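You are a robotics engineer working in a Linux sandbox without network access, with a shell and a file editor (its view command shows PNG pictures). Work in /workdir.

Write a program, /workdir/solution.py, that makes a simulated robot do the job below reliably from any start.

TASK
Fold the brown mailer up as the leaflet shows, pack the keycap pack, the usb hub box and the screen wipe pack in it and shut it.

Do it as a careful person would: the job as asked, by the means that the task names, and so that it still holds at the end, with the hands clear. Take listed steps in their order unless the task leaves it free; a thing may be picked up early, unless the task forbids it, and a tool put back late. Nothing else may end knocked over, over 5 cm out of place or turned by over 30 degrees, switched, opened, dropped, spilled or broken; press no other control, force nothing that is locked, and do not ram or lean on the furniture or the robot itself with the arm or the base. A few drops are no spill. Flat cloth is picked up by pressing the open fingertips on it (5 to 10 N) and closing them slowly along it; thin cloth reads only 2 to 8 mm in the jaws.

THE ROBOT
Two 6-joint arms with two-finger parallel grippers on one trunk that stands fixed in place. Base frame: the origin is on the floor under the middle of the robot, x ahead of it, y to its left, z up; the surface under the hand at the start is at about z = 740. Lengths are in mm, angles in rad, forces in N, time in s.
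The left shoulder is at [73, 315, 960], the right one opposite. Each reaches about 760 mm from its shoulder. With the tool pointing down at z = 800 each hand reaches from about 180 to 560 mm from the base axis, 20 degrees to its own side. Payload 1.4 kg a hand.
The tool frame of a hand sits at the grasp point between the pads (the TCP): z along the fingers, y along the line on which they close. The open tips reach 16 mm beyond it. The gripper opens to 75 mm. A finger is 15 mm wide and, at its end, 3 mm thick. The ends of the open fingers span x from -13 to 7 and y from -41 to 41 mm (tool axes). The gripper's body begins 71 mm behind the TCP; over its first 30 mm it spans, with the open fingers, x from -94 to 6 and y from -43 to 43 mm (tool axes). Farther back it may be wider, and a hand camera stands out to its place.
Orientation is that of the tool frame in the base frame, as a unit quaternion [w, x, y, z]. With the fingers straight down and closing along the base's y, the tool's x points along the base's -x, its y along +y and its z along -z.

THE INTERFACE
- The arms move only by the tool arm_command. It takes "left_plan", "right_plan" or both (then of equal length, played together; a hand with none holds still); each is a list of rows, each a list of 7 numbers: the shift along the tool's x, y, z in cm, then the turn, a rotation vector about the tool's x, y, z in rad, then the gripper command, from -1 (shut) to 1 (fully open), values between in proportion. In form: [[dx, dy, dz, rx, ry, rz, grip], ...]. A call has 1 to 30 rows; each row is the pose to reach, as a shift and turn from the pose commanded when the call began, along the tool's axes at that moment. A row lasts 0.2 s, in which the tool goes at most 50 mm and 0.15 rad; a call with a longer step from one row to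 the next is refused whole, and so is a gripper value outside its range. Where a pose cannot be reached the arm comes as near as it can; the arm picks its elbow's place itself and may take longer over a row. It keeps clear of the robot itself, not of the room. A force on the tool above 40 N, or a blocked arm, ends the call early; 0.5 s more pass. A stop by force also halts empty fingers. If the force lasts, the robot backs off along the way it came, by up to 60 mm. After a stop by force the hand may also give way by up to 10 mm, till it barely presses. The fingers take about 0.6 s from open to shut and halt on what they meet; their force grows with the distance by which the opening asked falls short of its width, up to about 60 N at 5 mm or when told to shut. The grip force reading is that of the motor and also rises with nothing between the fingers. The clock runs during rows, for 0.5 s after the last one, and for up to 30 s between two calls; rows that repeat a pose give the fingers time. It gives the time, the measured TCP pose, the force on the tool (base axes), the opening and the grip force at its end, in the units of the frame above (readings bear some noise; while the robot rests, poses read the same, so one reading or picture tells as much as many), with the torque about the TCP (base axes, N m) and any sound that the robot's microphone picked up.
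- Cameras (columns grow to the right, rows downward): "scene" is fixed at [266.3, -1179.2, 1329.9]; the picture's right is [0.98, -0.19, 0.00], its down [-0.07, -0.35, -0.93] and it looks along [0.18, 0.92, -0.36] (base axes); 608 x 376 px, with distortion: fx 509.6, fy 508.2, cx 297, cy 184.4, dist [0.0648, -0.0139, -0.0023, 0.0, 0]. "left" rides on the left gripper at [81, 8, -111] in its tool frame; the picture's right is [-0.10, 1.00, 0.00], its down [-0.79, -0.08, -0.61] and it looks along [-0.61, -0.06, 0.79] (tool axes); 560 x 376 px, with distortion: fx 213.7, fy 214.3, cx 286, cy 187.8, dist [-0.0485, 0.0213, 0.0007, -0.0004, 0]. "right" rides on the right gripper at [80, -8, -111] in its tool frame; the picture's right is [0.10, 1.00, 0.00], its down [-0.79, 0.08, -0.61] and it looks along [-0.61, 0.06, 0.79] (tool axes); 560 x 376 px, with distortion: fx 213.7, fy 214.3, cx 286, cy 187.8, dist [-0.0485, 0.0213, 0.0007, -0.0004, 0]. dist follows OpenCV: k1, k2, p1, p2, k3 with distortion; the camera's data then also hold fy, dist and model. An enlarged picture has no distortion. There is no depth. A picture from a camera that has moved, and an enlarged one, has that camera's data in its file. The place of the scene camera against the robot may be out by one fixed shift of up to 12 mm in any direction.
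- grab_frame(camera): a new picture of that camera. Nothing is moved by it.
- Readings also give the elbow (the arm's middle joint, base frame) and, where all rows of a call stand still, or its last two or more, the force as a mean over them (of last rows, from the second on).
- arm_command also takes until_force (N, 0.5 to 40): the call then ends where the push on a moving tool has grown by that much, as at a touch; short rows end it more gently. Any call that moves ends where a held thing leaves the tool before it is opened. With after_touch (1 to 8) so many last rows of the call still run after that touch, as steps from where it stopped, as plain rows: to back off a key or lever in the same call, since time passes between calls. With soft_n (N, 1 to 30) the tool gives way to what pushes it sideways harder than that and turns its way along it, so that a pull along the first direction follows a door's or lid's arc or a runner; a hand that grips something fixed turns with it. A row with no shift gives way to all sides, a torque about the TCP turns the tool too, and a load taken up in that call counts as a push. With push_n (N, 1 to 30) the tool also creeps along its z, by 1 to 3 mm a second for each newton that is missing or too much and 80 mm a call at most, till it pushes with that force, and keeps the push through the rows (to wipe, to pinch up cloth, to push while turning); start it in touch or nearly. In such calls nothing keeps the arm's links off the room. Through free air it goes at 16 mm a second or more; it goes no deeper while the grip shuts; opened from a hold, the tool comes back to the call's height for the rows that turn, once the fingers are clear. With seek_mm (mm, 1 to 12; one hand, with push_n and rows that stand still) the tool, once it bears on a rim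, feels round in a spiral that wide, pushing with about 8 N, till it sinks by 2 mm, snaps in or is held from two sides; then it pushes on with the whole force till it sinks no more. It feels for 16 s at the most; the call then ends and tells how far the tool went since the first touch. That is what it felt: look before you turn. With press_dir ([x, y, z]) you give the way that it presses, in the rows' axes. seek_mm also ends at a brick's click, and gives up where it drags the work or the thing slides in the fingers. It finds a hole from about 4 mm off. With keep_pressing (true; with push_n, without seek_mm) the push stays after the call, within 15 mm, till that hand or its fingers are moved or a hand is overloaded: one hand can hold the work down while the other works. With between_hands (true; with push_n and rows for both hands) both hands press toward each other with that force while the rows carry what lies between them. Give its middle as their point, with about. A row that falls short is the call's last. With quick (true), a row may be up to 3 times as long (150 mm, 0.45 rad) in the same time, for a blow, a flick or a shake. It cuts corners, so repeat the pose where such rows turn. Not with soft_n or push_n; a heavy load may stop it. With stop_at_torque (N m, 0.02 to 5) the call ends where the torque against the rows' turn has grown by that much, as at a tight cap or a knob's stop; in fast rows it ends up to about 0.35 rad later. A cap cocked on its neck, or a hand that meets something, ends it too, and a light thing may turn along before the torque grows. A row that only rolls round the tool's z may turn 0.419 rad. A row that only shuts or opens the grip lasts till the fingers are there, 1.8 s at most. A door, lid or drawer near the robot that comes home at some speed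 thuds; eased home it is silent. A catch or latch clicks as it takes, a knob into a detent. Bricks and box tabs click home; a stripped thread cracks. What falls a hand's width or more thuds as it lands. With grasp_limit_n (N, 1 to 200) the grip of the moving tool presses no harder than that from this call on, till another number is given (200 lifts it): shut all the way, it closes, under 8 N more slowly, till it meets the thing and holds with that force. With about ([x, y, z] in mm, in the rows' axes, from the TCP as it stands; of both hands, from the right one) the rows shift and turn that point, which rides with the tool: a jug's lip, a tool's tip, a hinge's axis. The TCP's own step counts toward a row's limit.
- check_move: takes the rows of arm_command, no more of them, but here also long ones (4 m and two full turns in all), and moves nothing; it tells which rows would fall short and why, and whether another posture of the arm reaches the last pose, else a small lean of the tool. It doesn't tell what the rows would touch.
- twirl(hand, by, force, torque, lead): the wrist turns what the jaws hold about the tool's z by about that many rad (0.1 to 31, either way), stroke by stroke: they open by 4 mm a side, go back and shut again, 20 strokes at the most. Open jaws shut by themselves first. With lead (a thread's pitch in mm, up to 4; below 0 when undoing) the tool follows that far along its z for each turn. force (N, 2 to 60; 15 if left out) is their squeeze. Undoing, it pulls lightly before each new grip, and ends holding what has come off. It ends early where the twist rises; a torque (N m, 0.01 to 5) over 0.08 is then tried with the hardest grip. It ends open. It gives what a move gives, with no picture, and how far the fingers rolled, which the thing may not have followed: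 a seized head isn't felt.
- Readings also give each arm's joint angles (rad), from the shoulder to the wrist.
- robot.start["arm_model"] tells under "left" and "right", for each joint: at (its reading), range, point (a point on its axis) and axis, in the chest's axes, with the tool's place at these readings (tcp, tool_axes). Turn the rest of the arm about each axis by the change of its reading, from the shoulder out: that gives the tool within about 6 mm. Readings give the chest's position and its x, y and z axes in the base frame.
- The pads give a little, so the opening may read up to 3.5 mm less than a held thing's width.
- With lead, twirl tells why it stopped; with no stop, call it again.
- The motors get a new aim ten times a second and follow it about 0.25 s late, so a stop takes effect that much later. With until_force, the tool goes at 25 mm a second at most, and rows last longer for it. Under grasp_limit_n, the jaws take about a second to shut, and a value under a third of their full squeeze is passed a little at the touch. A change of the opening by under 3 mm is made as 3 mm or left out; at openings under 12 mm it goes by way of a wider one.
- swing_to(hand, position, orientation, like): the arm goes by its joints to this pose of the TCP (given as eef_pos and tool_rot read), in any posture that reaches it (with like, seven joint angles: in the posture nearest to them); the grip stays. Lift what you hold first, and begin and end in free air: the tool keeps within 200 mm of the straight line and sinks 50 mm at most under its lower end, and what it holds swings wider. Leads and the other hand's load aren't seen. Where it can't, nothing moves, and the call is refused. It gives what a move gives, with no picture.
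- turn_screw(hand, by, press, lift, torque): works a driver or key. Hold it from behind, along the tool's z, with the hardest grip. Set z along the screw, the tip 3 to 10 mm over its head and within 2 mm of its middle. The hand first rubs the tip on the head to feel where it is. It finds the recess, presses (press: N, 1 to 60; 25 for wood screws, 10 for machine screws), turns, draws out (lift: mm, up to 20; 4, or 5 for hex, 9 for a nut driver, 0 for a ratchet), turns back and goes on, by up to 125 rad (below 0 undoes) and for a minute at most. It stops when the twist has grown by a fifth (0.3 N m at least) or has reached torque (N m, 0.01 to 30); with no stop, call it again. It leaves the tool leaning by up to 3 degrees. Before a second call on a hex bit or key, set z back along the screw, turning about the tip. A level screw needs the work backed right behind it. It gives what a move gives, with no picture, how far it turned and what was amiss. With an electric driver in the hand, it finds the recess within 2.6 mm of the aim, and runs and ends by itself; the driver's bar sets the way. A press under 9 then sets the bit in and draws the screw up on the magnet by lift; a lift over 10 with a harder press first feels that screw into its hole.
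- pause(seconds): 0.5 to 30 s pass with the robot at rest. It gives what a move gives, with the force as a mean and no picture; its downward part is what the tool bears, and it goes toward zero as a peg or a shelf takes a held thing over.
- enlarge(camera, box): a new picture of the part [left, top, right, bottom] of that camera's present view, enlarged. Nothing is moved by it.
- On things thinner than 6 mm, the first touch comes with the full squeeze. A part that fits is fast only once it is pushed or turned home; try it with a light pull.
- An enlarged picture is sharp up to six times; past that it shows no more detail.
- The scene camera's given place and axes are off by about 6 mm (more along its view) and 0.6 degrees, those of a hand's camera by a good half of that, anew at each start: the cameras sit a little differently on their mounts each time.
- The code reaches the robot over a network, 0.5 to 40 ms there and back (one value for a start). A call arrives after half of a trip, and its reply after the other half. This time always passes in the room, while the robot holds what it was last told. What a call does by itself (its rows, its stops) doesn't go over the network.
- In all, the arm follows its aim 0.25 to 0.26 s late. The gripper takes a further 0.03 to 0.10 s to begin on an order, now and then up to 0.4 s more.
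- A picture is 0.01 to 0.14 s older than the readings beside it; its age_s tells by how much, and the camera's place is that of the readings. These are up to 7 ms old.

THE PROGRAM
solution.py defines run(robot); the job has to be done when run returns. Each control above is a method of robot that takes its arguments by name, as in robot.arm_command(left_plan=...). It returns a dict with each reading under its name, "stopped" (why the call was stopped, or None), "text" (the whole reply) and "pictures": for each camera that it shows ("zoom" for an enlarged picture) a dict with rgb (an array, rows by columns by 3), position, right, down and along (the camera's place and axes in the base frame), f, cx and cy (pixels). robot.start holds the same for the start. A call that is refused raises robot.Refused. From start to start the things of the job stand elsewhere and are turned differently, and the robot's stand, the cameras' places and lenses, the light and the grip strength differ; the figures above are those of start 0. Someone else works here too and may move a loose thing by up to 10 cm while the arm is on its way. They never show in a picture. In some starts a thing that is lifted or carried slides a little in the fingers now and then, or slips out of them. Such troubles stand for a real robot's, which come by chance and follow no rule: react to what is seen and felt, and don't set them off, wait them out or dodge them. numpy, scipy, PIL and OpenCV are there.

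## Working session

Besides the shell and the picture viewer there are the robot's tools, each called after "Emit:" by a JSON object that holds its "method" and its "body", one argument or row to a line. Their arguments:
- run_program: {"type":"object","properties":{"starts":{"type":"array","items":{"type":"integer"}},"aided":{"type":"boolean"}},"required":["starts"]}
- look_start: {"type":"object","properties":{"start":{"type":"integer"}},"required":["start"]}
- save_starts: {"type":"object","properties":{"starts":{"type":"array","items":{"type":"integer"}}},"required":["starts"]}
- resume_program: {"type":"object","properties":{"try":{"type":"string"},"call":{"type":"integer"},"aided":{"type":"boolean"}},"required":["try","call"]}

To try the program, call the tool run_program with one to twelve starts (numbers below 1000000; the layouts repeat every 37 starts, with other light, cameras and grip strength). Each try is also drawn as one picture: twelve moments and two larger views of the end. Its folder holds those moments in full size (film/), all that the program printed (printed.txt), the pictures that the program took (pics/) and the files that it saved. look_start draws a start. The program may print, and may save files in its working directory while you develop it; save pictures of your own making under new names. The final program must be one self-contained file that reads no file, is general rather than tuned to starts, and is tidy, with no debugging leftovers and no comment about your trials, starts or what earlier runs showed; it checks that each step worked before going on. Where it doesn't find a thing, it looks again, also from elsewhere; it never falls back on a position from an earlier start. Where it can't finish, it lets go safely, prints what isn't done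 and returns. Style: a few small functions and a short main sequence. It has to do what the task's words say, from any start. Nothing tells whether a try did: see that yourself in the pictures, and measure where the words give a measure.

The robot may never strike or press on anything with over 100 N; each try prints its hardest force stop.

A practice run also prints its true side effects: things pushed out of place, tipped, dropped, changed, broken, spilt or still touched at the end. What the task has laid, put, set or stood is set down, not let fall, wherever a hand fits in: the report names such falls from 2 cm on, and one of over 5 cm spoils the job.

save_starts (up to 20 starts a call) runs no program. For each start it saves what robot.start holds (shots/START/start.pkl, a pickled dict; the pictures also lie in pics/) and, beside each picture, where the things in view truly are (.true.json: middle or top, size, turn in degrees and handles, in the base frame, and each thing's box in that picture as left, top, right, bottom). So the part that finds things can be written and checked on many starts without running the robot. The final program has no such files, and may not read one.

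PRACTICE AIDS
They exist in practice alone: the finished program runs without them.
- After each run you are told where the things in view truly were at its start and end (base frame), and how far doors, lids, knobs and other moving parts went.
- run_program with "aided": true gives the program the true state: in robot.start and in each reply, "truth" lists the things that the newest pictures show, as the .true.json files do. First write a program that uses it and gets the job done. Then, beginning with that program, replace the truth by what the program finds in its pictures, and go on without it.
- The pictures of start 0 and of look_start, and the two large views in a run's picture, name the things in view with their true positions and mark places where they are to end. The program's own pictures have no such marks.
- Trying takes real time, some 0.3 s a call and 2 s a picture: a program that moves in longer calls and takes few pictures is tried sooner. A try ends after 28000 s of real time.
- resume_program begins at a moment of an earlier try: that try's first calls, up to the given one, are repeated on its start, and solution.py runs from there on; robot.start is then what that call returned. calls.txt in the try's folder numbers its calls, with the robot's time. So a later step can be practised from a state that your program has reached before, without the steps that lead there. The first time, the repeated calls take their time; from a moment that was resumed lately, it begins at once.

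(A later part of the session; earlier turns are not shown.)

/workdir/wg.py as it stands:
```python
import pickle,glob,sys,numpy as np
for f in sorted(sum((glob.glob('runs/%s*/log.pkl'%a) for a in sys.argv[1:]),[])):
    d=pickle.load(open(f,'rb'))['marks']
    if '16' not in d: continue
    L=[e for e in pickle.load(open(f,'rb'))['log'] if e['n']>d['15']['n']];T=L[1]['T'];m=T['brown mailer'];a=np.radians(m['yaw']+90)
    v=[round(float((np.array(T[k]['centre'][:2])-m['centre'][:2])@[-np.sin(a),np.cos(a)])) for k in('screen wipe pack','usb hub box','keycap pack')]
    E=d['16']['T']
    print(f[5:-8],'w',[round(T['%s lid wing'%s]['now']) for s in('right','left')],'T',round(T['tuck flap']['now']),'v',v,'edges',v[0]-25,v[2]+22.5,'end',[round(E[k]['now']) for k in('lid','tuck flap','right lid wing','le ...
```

```bash
cd /workdir && cat src/job.py
```

```text
# ------------------------------------------------------- hands and eyes

LOOKOUT = (-30, 150, 200), (75, 35, 0)
FRONT_LOOKOUT = (-75, 70, 190), (20, 35, 0)
LOW_LOOKOUT = (-20, 180, 130), (85, 50, 0)
REST = (20, 300, 180), (0, 15, 0)
BENCH = Thing(360, 0, 0)  # where both hands reach best


class Hand(Arm):
    """An arm with its camera, led in the frame of the mailer."""

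    def __init__(self, job, side, reading):
        super().__init__(side, reading)
        self.job, self.mounts = job, []

    @property
    def other(self):
        return self.job.hand(-self.side)

    def at(self, point, angles, width=0, push=(0, 0, 0), finger=0, frame=None):
        """An aim with v counted toward the hand's own side; `finger` puts one fingertip at the point."""
        frame, own = frame or self.job.mailer, np.array([1, self.side, 1])
        axes = frame.axes @ attitude(self.side, *angles)
        return Aim(frame.world(own * point) - finger * self.side * width / 2 * axes[:, 1], axes, width,
                   frame.axes @ (own * push))

    def above(self, aim, height):
        """An aim that high over the given one, drawn in as far as is needed to reach it."""
        easy = self.at(*REST, aim.width, frame=BENCH)
        return next(filter(self.reaches, (aim.but((0, 0, height)).toward(easy, k / 10) for k in range(10))), easy)

    def go(self, *aims, step=8, **options):
        self.job.go({self: aims}, step, **options)

    def travel(self, *aims):
        self.job.travel({self: aims})

    def follow(self, *aims, **options):
        self.job.follow({self: aims}, **options)

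    def check_free(self):
        if np.linalg.norm(self.tip() - self.aim.tip) > 22:
            raise Trouble(f"the {self.name} hand is held back")

    def rest(self):
        self.travel(self.at(*REST, frame=BENCH))

    def look(self, *creases, place=LOOKOUT):
        self.job.look(*creases, hands=[self], place=place)

    def view(self):
        self.job.wait(1)
        picture = self.job.robot.grab_frame(camera=self.name)["pictures"][self.name]
        if self.width > 70 and len(self.mounts) < 3:
            self.mounts.append(fit_mount(picture, *chain(self.side, self.q)[:2], self.width))
        view, mount, (p, R) = View(picture), np.median(self.mounts, 0), self.pose()
        view.eye, view.axes = p + R @ mount[:3], R @ rotation(mount[3:])
        return view

    def calibrate(self):
        """Learns how the hand differs from its readings, from how the flat blank appears to it."""
        view, blank, scale = self.view(), self.job.mailer, np.repeat([1, .01], 3)
        centre = blank.world((50, 0, 0))
        faces = [face - centre for face in blank.faces()]
        fit = Fit([view], "brown", lambda x: [centre - x[:3] + face @ rotation(x[3:] * scale[3:]) for face in faces],
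                  np.zeros(6), np.repeat([40, 10], 3))
        fit.refine((4, 4, 3, 3, 2, 2, 1, 1, 1))
        if fit.agreement() > .85:
            self.learn(fit.x * scale, fit.covariance * np.outer(scale, scale), centre)

    def lean_wall(self, angle, moves=3):
        """Shifts the hand that pinches the front wall till that leans outward by this angle."""
        for _ in range(moves):
            miss = np.degrees(self.side * self.pose()[1][2, 1]) - angle
            if abs(miss) > .7:
                self.trim[0] += np.clip(miss, -6, 6)
                self.go(*[self.aim] * 2)

    @contextmanager
    def holding(self, point, angles, push, opening=0, width=0, aside=0):
        """Holds the mailer down while the other hand, which first looks where it then stands, works on it."""
        hold, self.job.holder = self.at(point, angles, width, push), self
        near = hold.but(aside * self.job.mailer.axes[:, 0], opening)
        self.travel(near.but((0, 0, 50)))
        self.follow(near.but((0, 0, 25)), near.but((0, 0, 8)), step=10, most=5)
        self.go(near, *[hold.but()] * 4)
        if opening > width:
            if self.width < 1:
                raise Trouble("the fingers missed the wall")
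            self.job.mailer.put(*self.job.site)
            hold = self.at(point, angles, width, push)
            self.go(hold.but(), step=4)
        self.go(*[hold.but(push=(0, 0, push[2] * share)) for share in (.4, 1)], hold)
        if opening > width:
            self.lean_wall(1.5, 1)
        if not self.other.load:
            self.other.look()
        if max(np.linalg.norm(self.at(point, angles).tip - hold.tip), hold.tip[2] - self.tip()[2]) > 15:
            raise Trouble("the mailer moved")
        yield
        self.go(*[hold.but()] * 2, *[hold.but(width=opening)] * 3, hold.but((0, 0, 50), opening), step=10)
        self.job.holder = None


class Job(Body):
    """The hands, and the things as they were last seen."""

    def __init__(self, robot):
        super().__init__(robot, [Hand(self, side, robot.start) for side in (LEFT, RIGHT)])
        self.mailer, self.unsure, self.holder = Mailer(), [], None
        self.packs = [Pack("screen wipe pack", "blue", 75, 50, 16), Pack("usb hub box", "green", 90, 40, 18),
                      Pack("keycap pack", "yellow", 70, 45, 18)]

    def hand(self, side):
        return self.arms[int(side < 0)]

    def search(self, *things):
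        """Finds the things anywhere on the table, looking from one place after another."""
        for place in (((-90, 280, 220), (10, 15, 0)), ((-60, 160, 220), (50, 15, 0)), ((-80, 430, 220), (-10, 5, 0)),
                      ((30, 300, 200), (0, 25, 0)), ((-80, 260, 210), (0, 0, 0)), ((20, 470, 200), (-25, 20, 0))):
            self.travel({hand: [hand.at(*place, 75, frame=BENCH)] for hand in self.arms})
            views = [hand.view() for hand in self.arms]
            things = [thing for thing in things if not locate(thing, views)]
            if things:
                views = [View(self.robot.grab_frame(camera="scene")["pictures"]["scene"])]
                things = [thing for thing in things if not locate(thing, views)]
            if not things:
                return
        raise Trouble(f"the {things[0].name} is not to be seen")

    def look(self, *creases, hands=(), place=LOOKOUT):
        """Looks at the mailer and at these creases of it; gives the views."""
        frame = Thing(*np.clip(self.mailer.place, (290, -40, -8), (420, 130, 12)))
        ways = {hand: [hand.at(*place, frame=frame)] for hand in hands or self.arms}
        if any(np.linalg.norm(hand.aim.tip - aim.tip) > 25 for hand, (aim,) in ways.items()):
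            self.travel(ways)
        views = [hand.view() for hand in ways]
        fit_mailer(self.mailer, views, creases)
        return views


# ------------------------------------------------------------ making room

def survey(job):
    """Finds the things, and lets each hand learn on the flat blank where it truly is."""
    job.search(job.mailer)
    for place in (((-20, 190, 200), (45, 15, 0)), ((20, 230, 130), (90, 25, 0)), ((-70, 130, 130), (0, 20, 15)),
                  ((30, 150, 110), (110, 10, -10)), LOOKOUT):
        job.travel({hand: [hand.at(*place, 75, frame=BENCH)] for hand in job.arms})
        for hand in job.arms:
            hand.calibrate()
    views = job.look()
    x, y, turn = job.mailer.place
    job.table_edge, job.table_middle = table_edge(views, min(x - 60, 370)), y
    job.site = np.array([max(390, job.table_edge + 68), 0, 0])
    job.first_site = np.clip((np.vstack(job.mailer.faces())[:, 0].max() - 290, y, turn),
                             (max(292, job.table_edge + 58), 0, 0), (max(360, job.table_edge + 58), 130, 20))
    job.search(*job.packs)


def slide(job, thing, goal, presses):
    """Slides a thing to a place under the fingertips; `presses` gives each hand's point on it and its axes."""
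    def aim(point, axes, share, lift=0, force=0, drag=0.0):
        way = thing.moved(goal).world(point) - thing.world(point)
        return Aim(thing.moved(thing.place + (goal - thing.place) * share).world(point) + (0, 0, lift), axes, 0,
                   force * (drag * way / (np.linalg.norm(way) + 3) - (0, 0, 1)))

    def ways(*stages):
        return {hand: [aim(*press, *stage) for stage in stages] for hand, press in presses.items()}
    end = 1.15  # the fingertips slip a little
    job.travel(ways((0, 50)))
    job.follow(ways((0, 20), (0, 8)), step=12, most=5)
    job.go(ways((0,), (0, 0, 4), *[(0, 0, 7)] * 2, *[(share, 0, 7, .5) for share in (*np.linspace(0, 1, 6), end, end)]), 6)
    job.go(ways((end, 0, 7), (end,), (end, 40)))
    thing.put(*goal)


def press_on_blank(hand, goal):
    """A point on the hand's side of the blank, and tool axes, that the hand reaches all the way to the goal."""
    mailer = hand.job.mailer
    for u, v, yaw, tilt in ((-20, 125, 80, 0), (-20, 125, 50, 10), (-40, 90, 50, 10), (30, 110, 85, 0), (40, 90, 90, -10),
                            (90, 110, 85, 0)):
        point, axes = (u, v * hand.side, 6), attitude(hand.side, yaw, 26, 0, tilt)
        if hand.reaches(*[Aim(mailer.moved(place).world(point) + (dx, 0, 30), axes)
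                          for place in (mailer.place, goal) for dx in (-20, 20)]):
            return point, axes
    raise Trouble("the mailer is out of reach")


def place_mailer(job, goal):
    job.look()
    for slack in np.outer((1, 1, 1, 1.5, 2, 2), (14, 14, 5)):
        if (abs(goal - job.mailer.place) < slack).all():
            return
        slide(job, job.mailer, goal, {hand: press_on_blank(hand, goal) for hand in job.arms})
        job.look()
    raise Trouble("the mailer does not slide")


# ---------------------------------------------------------------- the packs

GRIP_HEIGHT = 10
BESIDE_BOX = 135  # how far to the side fingers and camera are clear of the folded box
PACKING_PITCHES = (33, 38, 27, 44)  # with which a hand gets in under the open lid


def others(job, pack):
    return [other for other in job.packs if other.name != pack.name]


def grasps(hand, pack, pitches=PACKING_PITCHES):
    """The pitches and turns at which the hand can take the pack, clear of the other things; the best first."""
    fingers = pack.world([(0, -40, 0), (0, 40, 0)])
    if any((abs(other.local(fingers)) < other.size / 2 + 12).all(1).any() for other in others(hand.job, pack)):
        return []
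    found = []
    for pitch, turn in product(pitches, pack.place[2] + np.array([0, 180])):
        aim = hand.at((0, 0, 7), (0, pitch, 0), frame=Thing(*pack.place[:2], turn))
        by_box = pitches == PACKING_PITCHES and min(abs(y) for _, y, _ in (aim.camera(), *fingers)) < BESIDE_BOX
        if not by_box and hand.reaches(aim, aim.but((0, 0, 70))):
            found.append((pitch, turn))
    return found


def inspect(hand, pack, aim):
    """Looks at the pack from an aim above it; tells whether it lies where it was thought to."""
    before = pack.place
    if np.linalg.norm(aim.camera() - hand.aim.camera()) > 90:
        high = hand.above(aim, 70)
        hand.travel(hand.above(hand.aim, max(0, high.tip[2] - hand.aim.tip[2])))
        if not hand.reaches(*hand.aim.way_to(high)):
            hand.rest()
        hand.travel(high)
    hand.travel(aim)
    if not locate(pack, [hand.view()]):
        hand.job.search(pack)
    pack.put(*pack.place[:2], before[2] + (pack.place[2] - before[2] + 90) % 180 - 90)
    return np.linalg.norm(pack.place - before) < 15


def draw_clear(hand, pack):
    """Slides a pack that cannot be taken where it lies toward the middle of the hand's reach and away from the others."""
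    def drawback(way):
        gap = min(np.linalg.norm(pack.centre + way * share - other.centre) for other in others(job, pack) for share in (.5, 1))
        return np.linalg.norm(pack.centre + way - handy) + 4 * max(0, 110 - gap)
    job = hand.job
    handy = max(400, job.table_edge + 90), 340 * hand.side, TABLE
    ways = [about_z(turn) @ (80, 0, 0) for turn in range(0, 360, 20)]
    way = min((way for way in ways if way[0] > min(0, job.table_edge + 70 - pack.place[0])), key=drawback)
    for tilt, yaw, pitch in product((0, -15, -30), (hand.bearing(pack.centre), 45, 90, -90), range(25, 60, 5)):
        aim = Aim(pack.world((0, 0, 70)), attitude(hand.side, yaw, pitch, 0, tilt))
        if abs(aim.camera()[1]) > BESIDE_BOX and hand.reaches(aim, aim.but((0, 0, -55) - .2 * way), aim.but(1.15 * way)):
            break
    else:
        raise Trouble(f"the {pack.name} is out of reach")
    if inspect(hand, pack, aim):
        slide(job, pack, pack.place + way, {hand: ((0, 0, pack.size[2] + 3), aim.axes)})


def take(job, pack, pitches):
    """Grips the pack across its width; gives the hand and its pitch."""
    for _ in range(10):
        hand = job.hand(pack.place[1])
        if not grasps(hand, pack, pitches):
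            draw_clear(hand, pack)
            continue
        pitch, turn = grasps(hand, pack, pitches)[0]
        pack.put(*pack.place[:2], turn)
        if all(inspect(hand, pack, hand.at((0, 0, z), (0, pitch, 0), 75, frame=pack)) for z in (70, 32)):
            aim = hand.at((0, 0, GRIP_HEIGHT), (0, pitch, 0), 75, frame=pack)
            hand.follow(aim.but((0, 0, 15)), aim.but((0, 0, 5)), aim, most=6)
            hand.go(*[aim.but(width=0)] * 7, grasp_limit_n=15)
            job.wait(1.5)
            if abs(hand.width - pack.size[1] + 1) > 4:
                break
            hand.load, hand.grasp = pack, aim
            return hand, pitch
    raise Trouble(f"the {pack.name} was not gripped")


def release(hand, play):
    pack, hand.load = hand.load, None
    if hand.width < pack.size[1] - 6:
        raise Trouble(f"the {pack.name} slipped")
    hand.go(*[hand.aim.but(width=pack.size[1] + play)] * 3, grasp_limit_n=200)


def is_clear(job, pack, margin):
    """Whether the pack lies clear of all that the mailer and the fingers sweep while it is slid and folded."""
    places = [*np.linspace(job.mailer.place, job.first_site, 5), *np.linspace(job.first_site, job.site, 5)]
    swept = [face for place in places for face in Mailer(*place).faces()]
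    swept += [Thing(*job.first_site).world((275, 120, 0)), *Thing(*job.site).world([(0, 275, 0), (0, -275, 0)])]
    return np.linalg.norm(np.vstack(swept) - pack.centre, axis=1).min() > pack.size[0] / 2 + margin


def free_spots(job, hand, pack):
    """Places on the table, the nearest first, where the pack would be out of the way and easy to take."""
    spots = [pack.moved((x, y, np.degrees(np.arctan2(y - 300 * hand.side, x - 60)) - hand.side * slant))
             for x in np.arange(max(280, job.table_edge + 55), 560, 20) for y in hand.side * np.arange(260, 560, 20)
             for slant in (10, 60) if abs(y - job.table_middle) < 500]
    for spot in sorted(spots, key=lambda spot: np.linalg.norm(spot.centre - pack.centre)):
        gap = min(np.linalg.norm(spot.centre - other.centre) for other in job.packs if other is not pack)
        if gap > 130 and is_clear(job, spot, 45) and len(grasps(hand, spot)) > 2:
            yield spot


def make_room(job, pack):
    """Sets the pack down elsewhere if it is in the way or lies badly for packing."""
    if is_clear(job, pack, 35) and len(grasps(job.hand(pack.place[1]), pack)) > 1:
        return
    hand, pitch = take(job, pack, (25, 33, 15, 42, 5, -5, -15, -25))
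    lifted = hand.aim.but((0, 0, 30))
    for spot in free_spots(job, hand, pack):
        aim = hand.at((0, 0, GRIP_HEIGHT + 1), (0, pitch, 0), frame=spot)
        if hand.reaches(*lifted.way_to(aim)):
            hand.go(lifted, aim.but((0, 0, 30)), step=14)
            hand.follow(aim.but((0, 0, 8)), aim)
            pack.put(*spot.place)
            break
    release(hand, 20)
    hand.travel(hand.above(hand.aim, 120))
```

```bash
cd /workdir && cat src/model.py src/see.py
```

```text
# ------------------------------------------------------------- the mailer

def mirrored(half):
    return half + [(u, -v) for u, v in half[::-1]]


def die_cut():
    """The blank's panels (u toward the lid, v to the left): parent, a point of the hinge, its axis, outline."""
    panels = {
        "base": (None, (0, 0), (1, 0), mirrored([(-56.5, 93.3), (56.5, 93.3)])),
        "front": ("base", (-56.5, 0), (0, 1),
                  mirrored([(-56.5, 90), (-119, 90), (-119, 11.5), (-111.2, 7.7), (-108, .1)])),
        "back": ("base", (56.5, 0), (0, -1), mirrored([(56.5, 90), (119.6, 90)])),
        "lid": ("back", (119.6, 0), (0, -1), mirrored([(119.6, 82.3), (229.5, 82.3)])),
        "tuck": ("lid", (229.5, 0), (0, -1),
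                 mirrored([(229.5, 77.7), (265.7, 76.6), (275, 73.6), (282.2, 66.6), (285.8, 56.5)]))}
    sided = {
        "front ear": ("front", [(-116.7, 90), (-115.3, 117), (-101.2, 141.8), (-63, 141.8), (-59.5, 138), (-59.5, 90)]),
        "back ear": ("back", [(59.5, 90), (59.5, 138), (63, 141.8), (101.2, 141.8), (115.3, 117), (116.7, 90)]),
        "outer": ("base", [(-57.5, 93.3), (-57.5, 156.3), (57.5, 156.3), (57.5, 93.3)]),
        "top": ("outer", [(-53.8, 156.3), (-53.5, 163.2), (53.5, 163.2), (53.8, 156.3)]),
        "inner": ("top", [(-53.5, 163.2), (-50.5, 223.3), (-41, 223.4), (-39, 225.5), (-21, 225.5), (-19, 223.4),
                          (19, 223.4), (21, 225.5), (39, 225.5), (41, 223.4), (50.5, 223.3), (53.5, 163.2)]),
        "wing": ("lid", [(123, 82.3), (127.9, 99.8), (136.2, 111.3), (152.2, 125.1), (168.9, 135.3),
                         (203.2, 135.3), (222.9, 82.3)])}
    for side in (LEFT, RIGHT):
        for name, (parent, outline) in sided.items():
            panels[name, side] = (parent if parent in panels else (parent, side), (0, side * outline[0][1]),
                                  (side, 0), [(u, side * v) for u, v in outline])
    return panels


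PANELS = die_cut()


class Thing:
    """Something that stands on the table, with its own frame."""

    def __init__(self, x=0.0, y=0.0, turn=0.0):
        self.put(x, y, turn)

    def put(self, x, y, turn):
        self.place, self.centre, self.axes = np.array([x, y, turn], float), np.array([x, y, TABLE]), about_z(turn)

    def moved(self, place, **changes):
        thing = copy.copy(self)
        thing.put(*place)
        vars(thing).update(changes)
        return thing

    def world(self, point):
        return self.centre + np.asarray(point) @ self.axes.T

    def local(self, point):
        return (point - self.centre) @ self.axes


class Pack(Thing):
    SIDES = np.array([np.roll([(end, -1, -1), (end, -1, 1), (end, 1, 1), (end, 1, -1)], k, 1)
                      for k in range(3) for end in (-1, 1)]) / 2

    def __init__(self, name, colour, *size):
        super().__init__()
        self.name, self.colour, self.size = name, colour, np.array(size, float)

    def faces(self):
        return self.world((self.SIDES + [0, 0, .5]) * self.size)


class Mailer(Thing):
    """The mailer, with the angle of each of its creases."""
    name, colour = "mailer", "brown"

    def __init__(self, *place):
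        super().__init__(*place)
        self.folds = dict.fromkeys(PANELS, 0.0)

    def frames(self):
        """Turn and shift that take each panel's middle plane from the flat blank to the room."""
        frames = {None: (self.axes, self.centre + [0, 0, CARD / 2])}
        for name, (parent, point, axis, _) in PANELS.items():
            R, t = frames[parent]
            hinge, fold = np.array([*point, 0]), rotation(np.radians(self.folds[name]) * np.array([*axis, 0]))
            frames[name] = (R @ fold, t + R @ (hinge - fold @ hinge))
        return [np.array([frames[name][k] for name in PANELS]) for k in (0, 1)]

    def faces(self):
        return [np.array(panel[3]) @ R[:, :2].T + t + R[:, 2] * off
                for panel, R, t in zip(PANELS.values(), *self.frames()) for off in (-CARD / 2, CARD / 2)]


def folded(panel, point, *angles):
    """Where a point of a panel comes to lie when the panel, its parent and so on are folded by these angles."""
    for angle in angles:
        panel, hinge, axis, _ = PANELS[panel]
        point = (*hinge, CARD / 2) + rotation(np.radians(angle) * np.array([*axis, 0])) @ np.subtract(point, (*hinge, CARD / 2))
    return point


# ------------------------------------------------------------------ seeing

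FINGER_OUTLINE = np.array([(-30, 1.2, -11), (-7, .3, 16), (6, .2, 16.9), (6, 3.3, 18.3), (6, 8.2, -9.5), (6, 25.5, -51)])


def grown(mask, size):
    return cv2.dilate(np.uint8(mask), np.ones((size, size))) > 0


def shrunk(mask, size):
    return ~grown(~mask, size)


class View:
    """A picture sorted by colour, and the place of its camera."""

    def __init__(self, picture):
        self.focal = np.array([picture["f"], picture.get("fy", picture["f"])])
        self.middle = np.array([picture["cx"], picture["cy"]])
        u, _, vt = np.linalg.svd(np.array([picture["right"], picture["down"], picture["along"]]).T)
        self.eye, self.axes = np.array(picture["position"], float), u @ vt
        lens = np.r_[np.c_[np.diag(self.focal), self.middle], [[0, 0, 1]]]
        maps = cv2.initUndistortRectifyMap(lens, np.array(picture.get("dist", np.zeros(5)), float), None, lens,
                                           picture["rgb"].shape[1::-1], cv2.CV_32F)
        rgb = cv2.remap(np.float32(picture["rgb"]) + 2, *maps, cv2.INTER_LINEAR, borderMode=cv2.BORDER_REPLICATE)
        self.sort_colours(cv2.GaussianBlur(rgb, (0, 0), .7))

    def sort_colours(self, rgb):
        plain = rgb[rgb[..., 0] < 1.22 * rgb[..., 2]]
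        black, light = np.percentile(plain[:, 1], (8, 60))
        white = np.median(plain[plain[:, 1] >= light], 0)
        rgb = rgb * (white[1] / white)
        self.grey, vivid = rgb.mean(2), np.ptp(rgb, axis=2)
        rg, gb = np.log(rgb[..., 0] / rgb[..., 1]), np.log(rgb[..., 1] / rgb[..., 2])
        hues = {"brown": (rg + gb > .27) & (gb < 2.8 * rg), "yellow": (gb > .55) & (gb > 2.8 * rg) & (rg > 0),
                "green": (rg < -.13) & (gb > .04), "blue": (rg < -.1) & (gb < -.18)}
        cores = {name: shrunk(hue & (vivid > 8), 2) for name, hue in hues.items()}
        cores["brown"] &= ~grown(shrunk(cores["yellow"], 3), 9)
        strong = vivid > .45 * cv2.dilate(vivid, np.ones((7, 7)))
        self.masks = {name: core | (grown(core, 5) & strong) for name, core in cores.items()}
        dark = (self.grey < 2.2 * black) & ~cores["brown"]
        self.masks["robot"] = grown(shrunk(dark, 6), 10)
        self.masks["brown"] |= dark & grown(cores["brown"], 9)
        self.background = ~np.any(list(self.masks.values()), 0)

    def card(self):
        """What is brown, but for small patches, such as the leaflet's drawings, and all that lies close to them."""
        _, labels, stats, _ = cv2.connectedComponentsWithStats(np.uint8(self.masks["brown"]))
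        small = (stats[:, 4] > 25) & (stats[:, 4] < min(2500, .2 * stats[1:, 4].max(initial=0)))
        return self.masks["brown"] & ~self.masks["robot"] & ~grown(small[labels] & ~self.masks["robot"], 45)

    def project(self, points):
        d = (points - self.eye) @ self.axes
        return self.middle + self.focal * d[..., :2] / np.maximum(d[..., 2:], 1)

    def silhouette(self, faces):
        """How much of each pixel these polygons cover."""
        height, width = self.grey.shape
        canvas = np.zeros((2 * height, 2 * width), np.uint8)
        for face in faces:
            if ((face - self.eye) @ self.axes[:, 2]).min() < 10:
                face = np.linspace(face, np.roll(face, -1, 0), 20, axis=1).reshape(-1, 3)
                face = face[(face - self.eye) @ self.axes[:, 2] > 10]
            if len(face):
                cv2.fillPoly(canvas, [np.int32(self.project(face) * 32 + 8.5)], 255, shift=4)
        return cv2.resize(canvas, (width, height), interpolation=cv2.INTER_AREA) / np.float32(255)


class Fit:
    """Fits the numbers of a model, which gives polygons for them, to what has one colour in some views."""

    def __init__(self, views, colour, model, expected, spreads):
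        self.model, self.expected, self.spreads = model, np.array(expected, float), np.array(spreads, float)
        self.x, self.views = self.expected.copy(), views
        self.seen = [np.float32(view.card() if colour == "brown" else view.masks[colour]) for view in views]
        self.known = [seen + view.background for view, seen in zip(views, self.seen)]

    def misfit(self, x, coarse):
        faces, parts = self.model(x), [(x - self.expected) / self.spreads]
        for view, seen, known in zip(self.views, self.seen, self.known):
            image = (view.silhouette(faces) - seen) * known
            for _ in range(coarse):
                image = cv2.pyrDown(image) * 1.4
            parts.append(image.ravel())
        return np.concatenate(parts)

    def scan(self, index, values):
        trials = [self.x]
        for value in values:
            trials.append(self.x.copy())
            trials[-1][index] = value
        self.x = min(trials, key=lambda x: np.square(self.misfit(x, 2)).sum())

    def refine(self, levels):
        for coarse in levels:
            steps = np.eye(len(self.x)) * .4 * 2 ** coarse
            slopes = np.array([self.misfit(self.x + step, coarse) - self.misfit(self.x - step, coarse) for step in steps])
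            self.covariance = 4 * steps @ np.linalg.inv(slopes @ slopes.T) @ steps
            way = np.linalg.solve(slopes @ slopes.T, slopes @ self.misfit(self.x, coarse)) @ steps * 2
            self.x = min((self.x - share * way for share in (0, .5, 1, 2, 4)),
                         key=lambda x: np.square(self.misfit(x, coarse)).sum())
        return self.x

    def agreement(self):
        """The share of the model's outline along which the colour is seen to end, and the pixels that bear it out."""
        good = bad = 0
        for view, seen in zip(self.views, self.seen):
            shape = view.silhouette(self.model(self.x)) > .5
            inner, outer = shrunk(shape, 5) & ~shrunk(shape, 7), grown(shape, 7) & ~grown(shape, 5)
            good += seen[inner].sum()
            bad += view.background[inner].sum() + seen[outer].sum()
        return good / (good + bad + 20)


def locate(thing, views):
    """Puts the thing where it best fits a patch of its colour on the table; tells whether there is one."""
    best = least = .7
    for view in views:
        _, _, stats, middles = cv2.connectedComponentsWithStats(np.uint8(view.masks[thing.colour]))
        for patch in 1 + np.argsort(-stats[1:, 4])[:5]:
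            ray = view.axes @ np.r_[(middles[patch] - view.middle) / view.focal, 1]
            x, y, _ = view.eye + ray * (TABLE + 8 - view.eye[2]) / min(ray[2], -.01)
            area = view.silhouette(thing.moved((x, y, 0)).faces()).sum()
            if not (150 < x < 800 and abs(y) < 720 and .25 * area < stats[patch, 4] < 2.5 * area):
                continue
            fit = Fit([view], thing.colour, lambda place: thing.moved(place).faces(), (x, y, 0), (200, 200, 500))
            size = int(np.log2(area) / 2) - 2
            fit.refine([size] * 3)
            fit.scan(2, range(-90, 90, 12))
            fit.refine(np.repeat(range(size, 0, -1), 2))
            if fit.agreement() > best:
                best = fit.agreement()
                thing.put(*fit.x)
    return best > least


def fit_mailer(mailer, views, creases):
    """Sees anew where the mailer stands, how its walls and lid lean, and how far these creases are folded."""
    folds = mailer.folds
    spreads = {name: .3 if folds["inner", LEFT] > 80 else 5 for name in ("front", "back") if folds[name] > 5}
    spreads.update({name: 4 for name, before in (("lid", "back"), ("tuck", "tuck")) if folds[before] > 30})
    spreads.update({("back ear", side): 5 for side in (LEFT, RIGHT) if folds["back"] > 60 > folds["back ear", side] + 50})
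    spreads.update(dict.fromkeys(creases, 20))
    indices = [3 + list(spreads).index(name) for name in creases]
    for reach, levels in ((5, (3, 2)), (80, (5, 5, 4, 4, 4, 3, 3, 2))):
        fit = Fit(views, "brown", lambda x: mailer.moved(x[:3], folds={**folds, **dict(zip(spreads, x[3:]))}).faces(),
                  [*mailer.place, *map(folds.get, spreads)], [reach, reach, reach / 2, *spreads.values()])
        for some in (levels, (2, 1, 1)):
            fit.scan(indices, product(range(0, 100, 23), repeat=len(indices)))
            for index in indices:
                fit.scan(index, range(-28, 120, 7))
            fit.refine(some)
        if fit.agreement() > .75:
            mailer.put(*fit.x[:3])
            return folds.update(zip(spreads, fit.x[3:]))
    raise Trouble("the mailer does not look as expected")


def is_packed(pack, mailer, view):
    """Whether the pack's colour is seen inside the box."""
    inside = mailer.world([(u, v, 15) for u, v in mirrored([(-50, 80), (50, 80)])])
    return (view.silhouette([inside]) * view.masks[pack.colour]).sum() > 150


def table_edge(views, farthest):
    """How far ahead the table begins: the last line across the views at which the ground changes in brightness."""
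    xs = np.arange(200, max(farthest, 230), 2.0)
    grid = np.stack(np.broadcast_arrays(xs[:, None], np.arange(-240, 241, 4), TABLE), -1)
    ground = np.hstack([map_coordinates(np.where(shrunk(view.background, 5), np.log(view.grey), np.nan).T,
                                        view.project(grid).transpose(2, 0, 1), order=1, cval=np.nan) for view in views])
    rises = np.ma.masked_invalid(ground[4:] - ground[:-4])
    return xs[:-4][(abs(np.ma.median(rises, 1).filled(0)) > .09) & (rises.count(1) > 20)].max(initial=xs[0])


def fit_mount(picture, p, R, width):
    """The hand camera's place and turn in the tool frame, from the outline of the open fingers."""
    view = View(picture)
    eye, axes = R.T @ (view.eye - p), R.T @ view.axes
    outline = FINGER_OUTLINE + [0, width / 2, 0]
    shares = [np.linspace(*s) for s in ((.1, .8, 6), (.15, .7, 5), (.4, .6, 5), (.15, .85, 8), (.1, .7, 10))]
    rim = np.array([(a + (b - a) * s, unit(b - a)) for a, b, some in zip(outline, outline[1:], shares) for s in some])
    points, along = np.vstack([rim, rim * [1, -1, 1]]).transpose(1, 0, 2)

    def pixels(nudge, where=points):
        view.eye, view.axes = eye + nudge[:3], rotation(nudge[3:] / 200) @ axes
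        return view.project(where)
    nudge = np.zeros(6)
    for reach in (10, 6, 3, 2):
        out = unit((pixels(nudge, points + along / 5) - pixels(nudge))[:, ::-1] * np.repeat([(1, -1), (-1, 1)], len(rim), 0))
        found, rise = steepest_rise(np.log(view.grey + 8) * 50 if reach > 2 else view.grey, pixels(nudge), out, reach)
        nudge = least_squares(lambda x: np.r_[((pixels(x) - found) * out).sum(1)[rise > 6], x[:3] / 10, x[3:] / 4.7],
                              nudge, loss="cauchy", f_scale=max(.5, reach / 5)).x
    return np.r_[eye + nudge[:3], rotvec(rotation(nudge[3:] / 200) @ axes)]


def steepest_rise(image, pixels, ways, reach):
    """Where the image rises most steeply within `reach` pixels along each way, and by how much."""
    steps = np.arange(-reach - 1, reach + 1.01, .25)
    values = map_coordinates(image.T, (pixels + steps[:, None, None] * ways).T, order=1, mode="nearest")
    rises, steps = values[:, 8:] - values[:, :-8], steps[4:-4]
    best = rises.max(1)
    weights = np.clip(rises - .6 * best[:, None], 0, None) * (abs(steps - steps[rises.argmax(1), None]) < 2) + 1e-9
    offsets = weights @ steps / weights.sum(1)
    return pixels + offsets[:, None] * ways, best * (abs(offsets) < reach - .3)
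```

```bash
cd /workdir && cat dev.py; cat mk.sh fin.sh l.sh s.sh; cat pk.py
```

```text
# ---- development harness
import pickle, base64, traceback, time, sys, types, io, zlib
np.set_printoptions(precision=1,suppress=True,linewidth=200)
NAME={'front wall':'front','back wall':'back','lid':'lid','tuck flap':'tuck'};SHORT=dict(front='F',back='B',lid='Lid',tuck='T')
for _s,_k in((1,'left'),(-1,'right')):
    for _a,_b,_c in(('front ear','front ear','fe'),('back ear','back ear','be'),('outer wall','outer','o'),('wall top','top','t'),('inner wall','inner','i'),('lid wing','wing','w')): NAME[_k+' '+_a]=(_b,_s);SHORT[_b,_s]=_k[0]+_c
def true_mailer(T,fresh):
    m=T['brown mailer'];an=[np.radians(m['yaw']+90)]
    for k,o in(('front wall',90),('back wall',-90),('left outer wall',0),('right outer wall',180)):
        if k in fresh and 'fake' not in T[k]: an+=[np.arctan2(T[k]['axis'][1],T[k]['axis'][0])-np.radians(o)]*2
    r=Mailer(*m['centre'][:2],np.degrees(np.angle(np.exp(2j*np.array(an)).sum())/2));r.folds.update({v:float(T[k]['now']) for k,v in NAME.items() if k in T});return r
def I(x): return str(np.round(x).astype(int).tolist()).replace(',','')
class Spy:
    def __init__(s,r):
        s.r=r;s.start=r.start;s.Refused=r.Refused;s.n=0;s.f=open('out.txt','w');s.T={};s.fresh=set();s.log=[];s.marks={};s.tag='';s.kw={};s.job=None;s.last=r.start;s.old={};s.moves=[];s.looks=[];s.agree=0
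        s.seen(r.start)
        if 'scene' in r.start.get('pictures',{}): s.scene={k:v for k,v in r.start['pictures']['scene'].items() if k!='rgb'}
    def seen(s,r):
        if r.get('truth'):
            d={t['name'].replace('brown mailer ',''):t for t in r['truth']};s.T.update(d);s.fresh=set(d)
            for w,sg in(('back',1),('front',-1)):
                for sd,k in((1,'left'),(-1,'right')):
                    if w+' wall' not in d and f'{k} {w} ear' in d:
                        a=np.array(d[f'{k} {w} ear']['axis'])*sd;s.T[w+' wall']=dict(s.T.get(w+' wall',{}),now=np.degrees(np.arctan2(a[2]*sg,np.hypot(*a[:2])*np.sign(a[0]))),fake=1);s.fresh.add(w+' wall')
    def P(s,*a): print(*a,file=s.f,flush=True)
    def __getattr__(s,name):
        def call(**kw):
            r=getattr(s.r,name)(**kw);s.n+=1;s.seen(r);s.kw=kw
            if 't' in r and 'left_width' in r: s.last=r
            if r.get('stopped'): s.P('! STOPPED',s.n,r['stopped'][:110])
            for l in r['text'].split('\n'):
                if name=='arm_command' and l.strip() and not l.startswith(('t:','left_','right_','left joints','right joints','chest','stopped','truth','stops so')): s.P('!',s.n,l[:200])
            for k,p in (r.get('pictures') or {}).items():
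                if name in('grab_frame','enlarge'): s.log.append(dict(n=s.n,tag=s.tag,cam=kw['camera'],pic={**p,'rgb':cv2.imencode('.png',p['rgb'])[1]},T=dict(s.T),fresh=s.fresh,state=s.state()))
            return r
        return call
    def state(s):
        if s.job is None: return
        s.job.robot=None;b=zlib.compress(pickle.dumps(s.job));s.job.robot=s;return b
    def mark(s,name): s.marks[name]=dict(n=s.n,state=s.state(),scene=s.scene,T=dict(s.T))
    def zoom(s,P,half,tag=''):
        c=s.scene;d=np.array(P)-c['position'];z=d@c['along'];s.tag=tag
        x=c['cx']+c['f']*(d@c['right'])/z;y=c['cy']+c['f']*(d@c['down'])/z;h=c['f']*half/z
        s.enlarge(camera='scene',box=[int(v) for v in(max(0,x-1.6*h),max(0,y-h),min(608,x+1.6*h),min(376,y+h))]);s.tag=''
    def new(s,k,v):
        r='' if s.old.get(k)==v else v;s.old[k]=v;return r
    def place(s,x,y,turn):
        a,b=getattr(s.job,'gauge',(Thing(),Thing()));return np.r_[b.world(a.local(np.array([x,y,740])))[:2],turn-a.place[2]+b.place[2]]
    def packs(s):
        o='';m=s.job.mailer
        for p in s.job.packs:
            if p.name in s.fresh:
                t=s.T[p.name];q=s.place(*t['centre'][:2],t['yaw'])
                if s.new(p.name,str((t['centre'],t['yaw'],t.get('tilt')))): o+=f" {p.name[:3]}{I(m.local(np.r_[q[:2],t['centre'][2]]))}{(q[2]-m.place[2]+90)%180-90:.0f}/{t.get('tilt')}"
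        return o
    def st(s,tag=''):
        b=s.job;m=b.mailer
        o=f"{tag} #{s.n} "+' '.join(s.new(a.name,f"{a.name[0].upper()}{I(m.local(a.tip()))}e{I(m.axes.T@(a.tip()-a.aim.tip))}w{a.width:.{int(7<a.width<13)}f}"+(f"f{s.last[a.name+'_contact_force'][2]:.0f}" if a.name+'_plan' in s.kw and s.last[a.name+'_contact_force'][2]>8 else '')) for a in b.arms)
        if 'brown mailer' in s.fresh: t=s.T['brown mailer'];o+=s.new('M',f" M{I(s.place(*true_mailer(s.T,s.fresh).place)-m.place)}"+(f"/{t.get('tilt')}" if t.get('tilt') else ''))
        o+=' '+' '.join(s.new(k,f"{SHORT[NAME[k]]}={round(s.T[k]['now'],1 if tag in('press','latch_side',' .','lean_wall') and 'wall' in k else None)}") for k in sorted(s.fresh) if k in NAME and (abs(s.T[k]['now'])>1.6 or k in s.old))
        s.P('   '+' '.join((o+s.packs()).split()))
def _wrap(cls,name,after):
    f=getattr(cls,name)
    def g(*a,**k):
        try: return f(*a,**k)
        finally: after(*a,**k)
    setattr(cls,name,g)
def _caller():
    f=sys._getframe(2)
    while f.f_code.co_name in('g','fine','go','travel','follow','<genexpr>','<lambda>'): f=f.f_back
    return f.f_code.co_name
def _went(b,ways,step=8,**k):
    f=sys._getframe(2)
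    if f.f_code.co_name=='follow' and _caller() not in FINE: pass
    elif step<30 or _caller() not in('look','search','survey','inspect','slide','holding'): S.st(_caller())
    for a in ways:
        if not a.aim.push.any(): S.moves.append((a.side,step,_caller(),a.q,a.wanted,a.command,a.drive))
def _agree(f,_=Fit.agreement): S.agree=_(f);return S.agree
def _looked(b,*c,hands=(),**k):
    m=b.mailer;o=f"look {len(hands) and hands[0].name[0]} #{S.n} {I(m.place)} a={S.agree:.2f}"
    t=true_mailer(S.T,S.fresh) if S.T else None
    if t: o+=f" err{m.place-S.place(*t.place)}"
    for n,a in m.folds.items():
        if S.new(('est',n),f'{a:.1f}') not in('','0.0') or (t and abs(t.folds[n]-a)>8): o+=f" {SHORT[n]}={a:.0f}"+(f"({t.folds[n]:.0f})" if t else '')
    S.P(' '+' '.join(o.split()));S.looks.append((S.n,c,len(hands) or 2))
def _locate(th,views,_=locate):
    r=_(th,views);t=S.T.get(th.name);o=''
    if t and r: e=th.place-S.place(*t['centre'][:2],t['yaw']);e[2]=(e[2]+90)%180-90;o=f'err{e}'
    S.P(f' locate #{S.n}',th.name[:6],r,I(th.place),o);return r
def hooks():
    global locate,let_go
    def let_go(b,_=let_go):
        e=sys.exc_info()[1]
        if e: S.P('== RETRY',repr(e),[f'{f.name}:{f.lineno}' for f in traceback.extract_tb(e.__traceback__) if f.name not in('g','fine','go','play','attempt')]);S.zoom(b.mailer.world((0,0,80)),200,'fail')
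        _(b)
    def fine(b,ways,step=8,_=Body.go,**k):
        name=_caller()
        if name not in FINE or step==30: return _(b,ways,step,**k)
        for i,aims in enumerate(zip(*ways.values())):
            if i: S.st(' .')
            _(b,{a:[x] for a,x in zip(ways,aims)},step,**k)
    Body.go=fine
    _wrap(Body,'go',_went);_wrap(Body,'follow',lambda *a,**k:S.st(_caller()));_wrap(Body,'wait',lambda b,t:t>1 and S.st('wait'));_wrap(Job,'look',_looked);Fit.agreement=_agree;locate=_locate
    _wrap(Arm,'learn',lambda a,m,c,_:S.P('  learn',a.name,m*np.repeat([1,1000],3),np.sqrt(np.diag(c))*np.repeat([1,1000],3),round(S.agree,2)))
class Unp(pickle.Unpickler):
    def find_class(s,m,n): return globals()[n] if not m.startswith(('numpy','builtins','copyreg')) and n in globals() else super().find_class(m,n)
def loads(b): return Unp(io.BytesIO(zlib.decompress(b))).load()
_m=types.ModuleType('sol');sys.modules['sol']=_m
for _k,_v in list(globals().items()):
    if isinstance(_v,type) and _v.__module__==Spy.__module__ and _v is not Spy: setattr(_m,_k,_v);_v.__module__='sol'
FIRST,LAST,TRIES,FINE=0,99,4,()
def run(robot):
    global S
    S=Spy(robot);hooks()
    try:
        if 'STATE' in globals():
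            d=pickle.loads(base64.b64decode(STATE));b=loads(d['state']);b.holder=None;[vars(a.aim).setdefault('twist',np.zeros(3)) for a in b.arms];b.robot=S;S.n=d['n'];S.scene=d['scene'];S.T={**d['T'],**S.T} if S.T else {}
        else: b=Job(S)
        S.job=b
        if 'test' in globals(): return test(b)
        for i,(name,step,*args) in list(enumerate(steps(b)))[FIRST:LAST+1]:
            S.mark(str(i));S.P(f'== {i} {name} call {S.n} t={S.last["t"]:.0f}')
            step(b,*args) if TRIES==1 else attempt(b,step,*args)
            if i==0 and S.T: b.gauge=(true_mailer(S.T,S.fresh),Thing(*b.mailer.place));S.P(' sites',I(b.first_site),I(b.site),'edge',b.table_edge)
        S.mark(str(i+1));S.P(f'== END call {S.n} t={S.last["t"]:.0f}')
    except Exception as e:
        S.P('== FAIL',repr(e),[f'{f.name}:{f.lineno}' for f in traceback.extract_tb(e.__traceback__) if f.name!='g']);S.zoom(S.job.mailer.world((0,0,80)),200,'fail')
    finally: pickle.dump(dict(log=S.log,marks=S.marks,moves=S.moves,looks=S.looks),open('log.pkl','wb'))
# sh mk.sh 'FIRST,LAST=..' [RUN MARK]
cat src/core.py src/model.py src/see.py src/job.py src/steps.py dev.py > solution.py
if [ -f "$1" ]; then cat $1; else echo "$1"; fi >> solution.py
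if [ -n "$2" ]; then python3 -c "
import pickle,base64,glob,sys
f=glob.glob('runs/$2/log.pkl')[0];d=pickle.load(open(f,'rb'))['marks']['$3'];print(f,d['n'],file=sys.stderr)
print('FIRST=$3;STATE=',base64.b64encode(pickle.dumps(d)))" >> solution.py; fi
python3 -c "import ast;ast.parse(open('solution.py').read())"
cat src/core.py src/model.py src/see.py src/job.py src/steps.py > solution.py; python3 -c "import ast;ast.parse(open('solution.py').read())"; wc -l solution.py
# sh l.sh RUN [FROMSTEP] [TOSTEP]: compact log
if [ -d runs/$1 ]; then F=runs/$1/out.txt; else F=$(ls runs/$1*/out.txt); fi
for f in $F; do awk -v a=${2:-0} -v b=${3:-99} '/^== [0-9]/{s=$2} s>=a&&s<=b' $f | grep -v "^   holding" | sed 's/^ *//; s/ #[0-9]*//' | cut -c1-150; done
# sh s.sh RUN : step summary
for d in runs/$1_*; do echo "# $d: $(grep -E '^== [0-9]' $d/out.txt | tail -1 | cut -c4-)"; awk '/^== [0-9]/{s=$2} /^(== [A-Z]|!)/&&!/held thing left|heard: click/{print "  " s, $0}' $d/out.txt | sed "s/Trouble//; s/'run:[0-9]*', 'attempt:[0-9]*', //; s/approached as far as the arm can//; s/== //; s/'//g" | cut -c1-170 | uniq -c | cut -c6-; done
import glob,re,sys
for f in sorted(glob.glob('runs/%s*/out.txt'%sys.argv[1])):
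    s=0;o={};tip={};pk={}
    for l in open(f):
        m=re.match(r'== (\d+) ',l)
        if m: s=int(m[1])
        for m in re.finditer(r'([LR])\[(-?\d+) (-?\d+) (-?\d+)\]e',l): tip[m[1]]=list(map(int,m.groups()[1:]))
        for m in re.finditer(r'(scr|usb|key)\[(-?\d+) (-?\d+) (-?\d+)\](-?\d+)/(\d+)',l): pk[m[1]]=list(map(int,m.groups()[1:]))
        if s in(12,13,14) and l.strip().startswith('release'):
            n=['scr','usb','key'][s-12];t=tip['RLL'[s-12]];p=pk[n];o[n]=f"{n} du={p[0]-t[0]} u={p[0]} v={p[1]} z={p[2]} {p[3]}/{p[4]}"
    if o: print(f[5:-8],' | '.join(o.values()))
```

```bash
cd /workdir && sh l.sh 100_start21 14 15 | head -120; python3 pk.py 100; python3 wg.py 100
```

```text
== 14 pack the keycap pack call 515 t=944
look 0 [392 1 0] a=0.98 err[-0.5 -0.6 -0.3] B=90(91) Lid=-15(-16) T=67(65)
locate keycap True [371 361 0] err[-3.7  0.1 -0.2]
locate keycap True [371 361 1] err[-3.7  0.1  0.2]
take L[-25 358 9]e[-4 -2 -1]w73 R[-32 -152 197]e[-2 -1 -3]w0 M[0 1 0] B=90
take L[-16 359 13]e[5 0 3]w46
wait L[-16 359 13]e[5 0 3]w44 key[-17 360 9]1/0
put_in L[-15 360 55]e[7 1 5]w44 R[-9 -94 66]e[1 -3 -4]w0 key[-15 360 52]1/1
put_in L[-24 48 83]e[-4 2 0]w44 B=91 key[-28 50 78]-0/16
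put_in L[4 57 34]e[0 1 0]w44 R[-9 -94 66]e[1 -2 -4]w0 F=91 key[-1 59 31]4/20
put_in L[5 54 26]e[1 5 2]w44 key[1 56 23]3/17
release L[5 54 26]e[1 6 2]w50 usb[2 7 12]3/0 key[-1 60 12]2/0
put_in L[-56 20 115]e[0 -8 -9]w51 B=90 scr[8 -45 11]4/0 usb[0 0 12]4/0 key[0 60 12]2/0
look 0 [392 1 0] a=0.98 err[-0.5 -1.7 -0.3] B=90(91) Lid=-15(-16) T=67(65)
== 15 shut the lid call 555 t=1000
look 0 [392 1 0] a=0.98 err[-0.3 -1.7 -0.4] F=90(91) B=91(91) Lid=-15(-16) T=66(65)
look l [393 1 0] a=0.95 err[ 0. -1.9 0.1] Lid=-16(-16)
lower_lid L[91 17 220]e[-2 2 1]w46 R[-11 -94 66]e[0 -2 -4]w0
lower_lid L[-36 13 82]e[0 -2 -1]w46 R[-11 -93 66]e[0 -2 -4]w0 B=91 Lid=67 T=109
lower_lid L[-32 13 82]e[13 -2 8]w49 R[-11 -93 65]e[0 -2 -5]w0 F=90 Lid=79 T=99
lower_lid L[-42 18 100]e[4 3 1]w49 Lid=78
shut L[-30 16 86]e[0 1 17]w20f20 Lid=79 key[0 60 12]0/0
wait L[-29 16 86]e[1 1 17]w20 B=90 lw=91 Lid=80 T=98
shut L[-27 19 108]e[3 4 -1]w20 lw=90 Lid=79
look 0 [393 1 0] a=0.97 err[ 0.2 -2. -0.3] F=90(89) Lid=81(79) T=89(98)
== RETRY Trouble('the lid stands open') ['shut:1358']
let_go L[-28 222 182]e[-2 1 0]w20 R[-20 -181 127]e[-1 -1 -3]w0 F=89
let_go L[-28 222 182]e[-2 1 1]w20
let_go L[-27 222 184]e[0 0 0]w20 R[-24 -222 177]e[-1 0 -1]w20
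let_go R[-25 -222 177]e[-2 0 -1]w20
look 0 [392 1 0] a=0.98 err[-1. -1.6 -0.3] F=90(89) B=90(90) Lid=79(79) T=95(98)
look 0 [392 1 0] a=0.98 err[-1.1 -1.6 -0.3] Lid=79(79) T=96(98)
look l [393 1 1] a=0.96 err[ 0.2 -2.3 0.4] T=95(98)
shut L[-31 14 87]e[-1 -1 18]w19f21 R[-11 -91 66]e[2 0 -4]w0 M[0 2 0] Lid=80
wait L[-30 14 86]e[0 -1 17]w19 lw=91 key[1 59 12]-0/0
shut L[-32 16 108]e[-2 1 -1]w19 R[-11 -91 66]e[1 0 -4]w0 B=89 lw=90 Lid=79 scr[8 -44 11]3/0 key[0 59 12]-0/0
look 0 [393 1 0] a=0.96 err[ 0.1 -1.7 -0.4] F=90(89) Lid=81(79) T=89(98)
== RETRY Trouble('the lid stands open') ['shut:1358']
let_go L[-27 220 182]e[-1 0 1]w20 R[-20 -182 129]e[-3 -1 -1]w0 F=89
let_go L[-27 221 185]e[-1 1 3]w20
let_go L[-27 221 185]e[0 0 0]w20 R[-24 -223 179]e[-1 1 0]w20
let_go R[-25 -223 179]e[-1 1 0]w20
look 0 [392 2 0] a=0.98 err[-0.7 -1.3 -0.1] B=90(89) Lid=79(79) T=96(98)
look 0 [392 2 0] a=0.98 err[-0.7 -1.3 -0.1]
look l [393 1 0] a=0.96 err[ 0.1 -2.3 0.1] Lid=79(79)
shut L[-33 15 66]e[-3 0 -3]w19 R[-10 -91 66]e[1 0 -4]w0 M[0 2 0] B=91 Lid=92 T=88
wait key[1 59 12]0/0
shut L[-32 15 108]e[-2 0 -1]w19
look 0 [393 1 0] a=0.97 err[-0. -1.7 -0.2] F=90(89) B=90(91) Lid=92(92) T=90(88)
== END call 655 t=1180
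100_start18 scr du=1 u=6 v=-36 z=11 1/0 | usb du=-2 u=2 v=10 z=12 1/0 | key du=5 u=10 v=54 z=12 1/0
100_start19 scr du=-3 u=1 v=-35 z=11 0/0 | usb du=-5 u=-2 v=8 z=12 1/0 | key du=-2 u=3 v=49 z=12 -1/0
100_start21 scr du=10 u=9 v=-37 z=11 -1/0 | usb du=-3 u=1 v=10 z=12 1/0 | key du=-6 u=-1 v=60 z=12 2/0
100_start23 scr du=4 u=8 v=-40 z=11 1/0 | usb du=-1 u=2 v=8 z=12 2/0 | key du=-3 u=3 v=57 z=12 3/0
100_start24 scr du=0 u=5 v=-36 z=11 1/0 | usb du=4 u=6 v=9 z=12 1/0 | key du=-4 u=1 v=52 z=12 2/0
100_start29 scr du=1 u=5 v=-38 z=11 1/0 | usb du=-6 u=-1 v=9 z=12 0/0 | key du=2 u=7 v=52 z=12 1/0
100_start5 scr du=-1 u=4 v=-38 z=11 1/0 | usb du=-2 u=0 v=6 z=12 1/0 | key du=-4 u=1 v=49 z=12 2/0
100_start9 scr du=2 u=6 v=-39 z=11 1/0 | usb du=4 u=7 v=7 z=12 0/0 | key du=-1 u=4 v=54 z=12 1/0
100_start18 w [93, 92] T 59 v [-46, -1, 54] edges -71 76.5 end [92, 88, 93, 92, 89, 91]
100_start19 w [92, 94] T 60 v [-48, -4, 49] edges -73 71.5 end [92, 88, 92, 94, 90, 90]
100_start21 w [92, 90] T 65 v [-46, -2, 58] edges -71 80.5 end [92, 88, 92, 90, 90, 89]
100_start23 w [90, 90] T 63 v [-46, -2, 58] edges -71 80.5 end [91, 88, 90, 89, 89, 90]
100_start24 w [91, 90] T 64 v [-47, -2, 53] edges -72 75.5 end [92, 88, 91, 90, 90, 90]
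100_start29 w [90, 92] T 65 v [-47, -2, 52] edges -72 74.5 end [92, 88, 90, 92, 88, 90]
100_start5 w [91, 91] T 63 v [-48, -3, 50] edges -73 72.5 end [92, 88, 91, 91, 90, 90]
100_start9 w [92, 92] T 62 v [-45, 0, 56] edges -70 78.5 end [92, 88, 92, 92, 90, 90]
```

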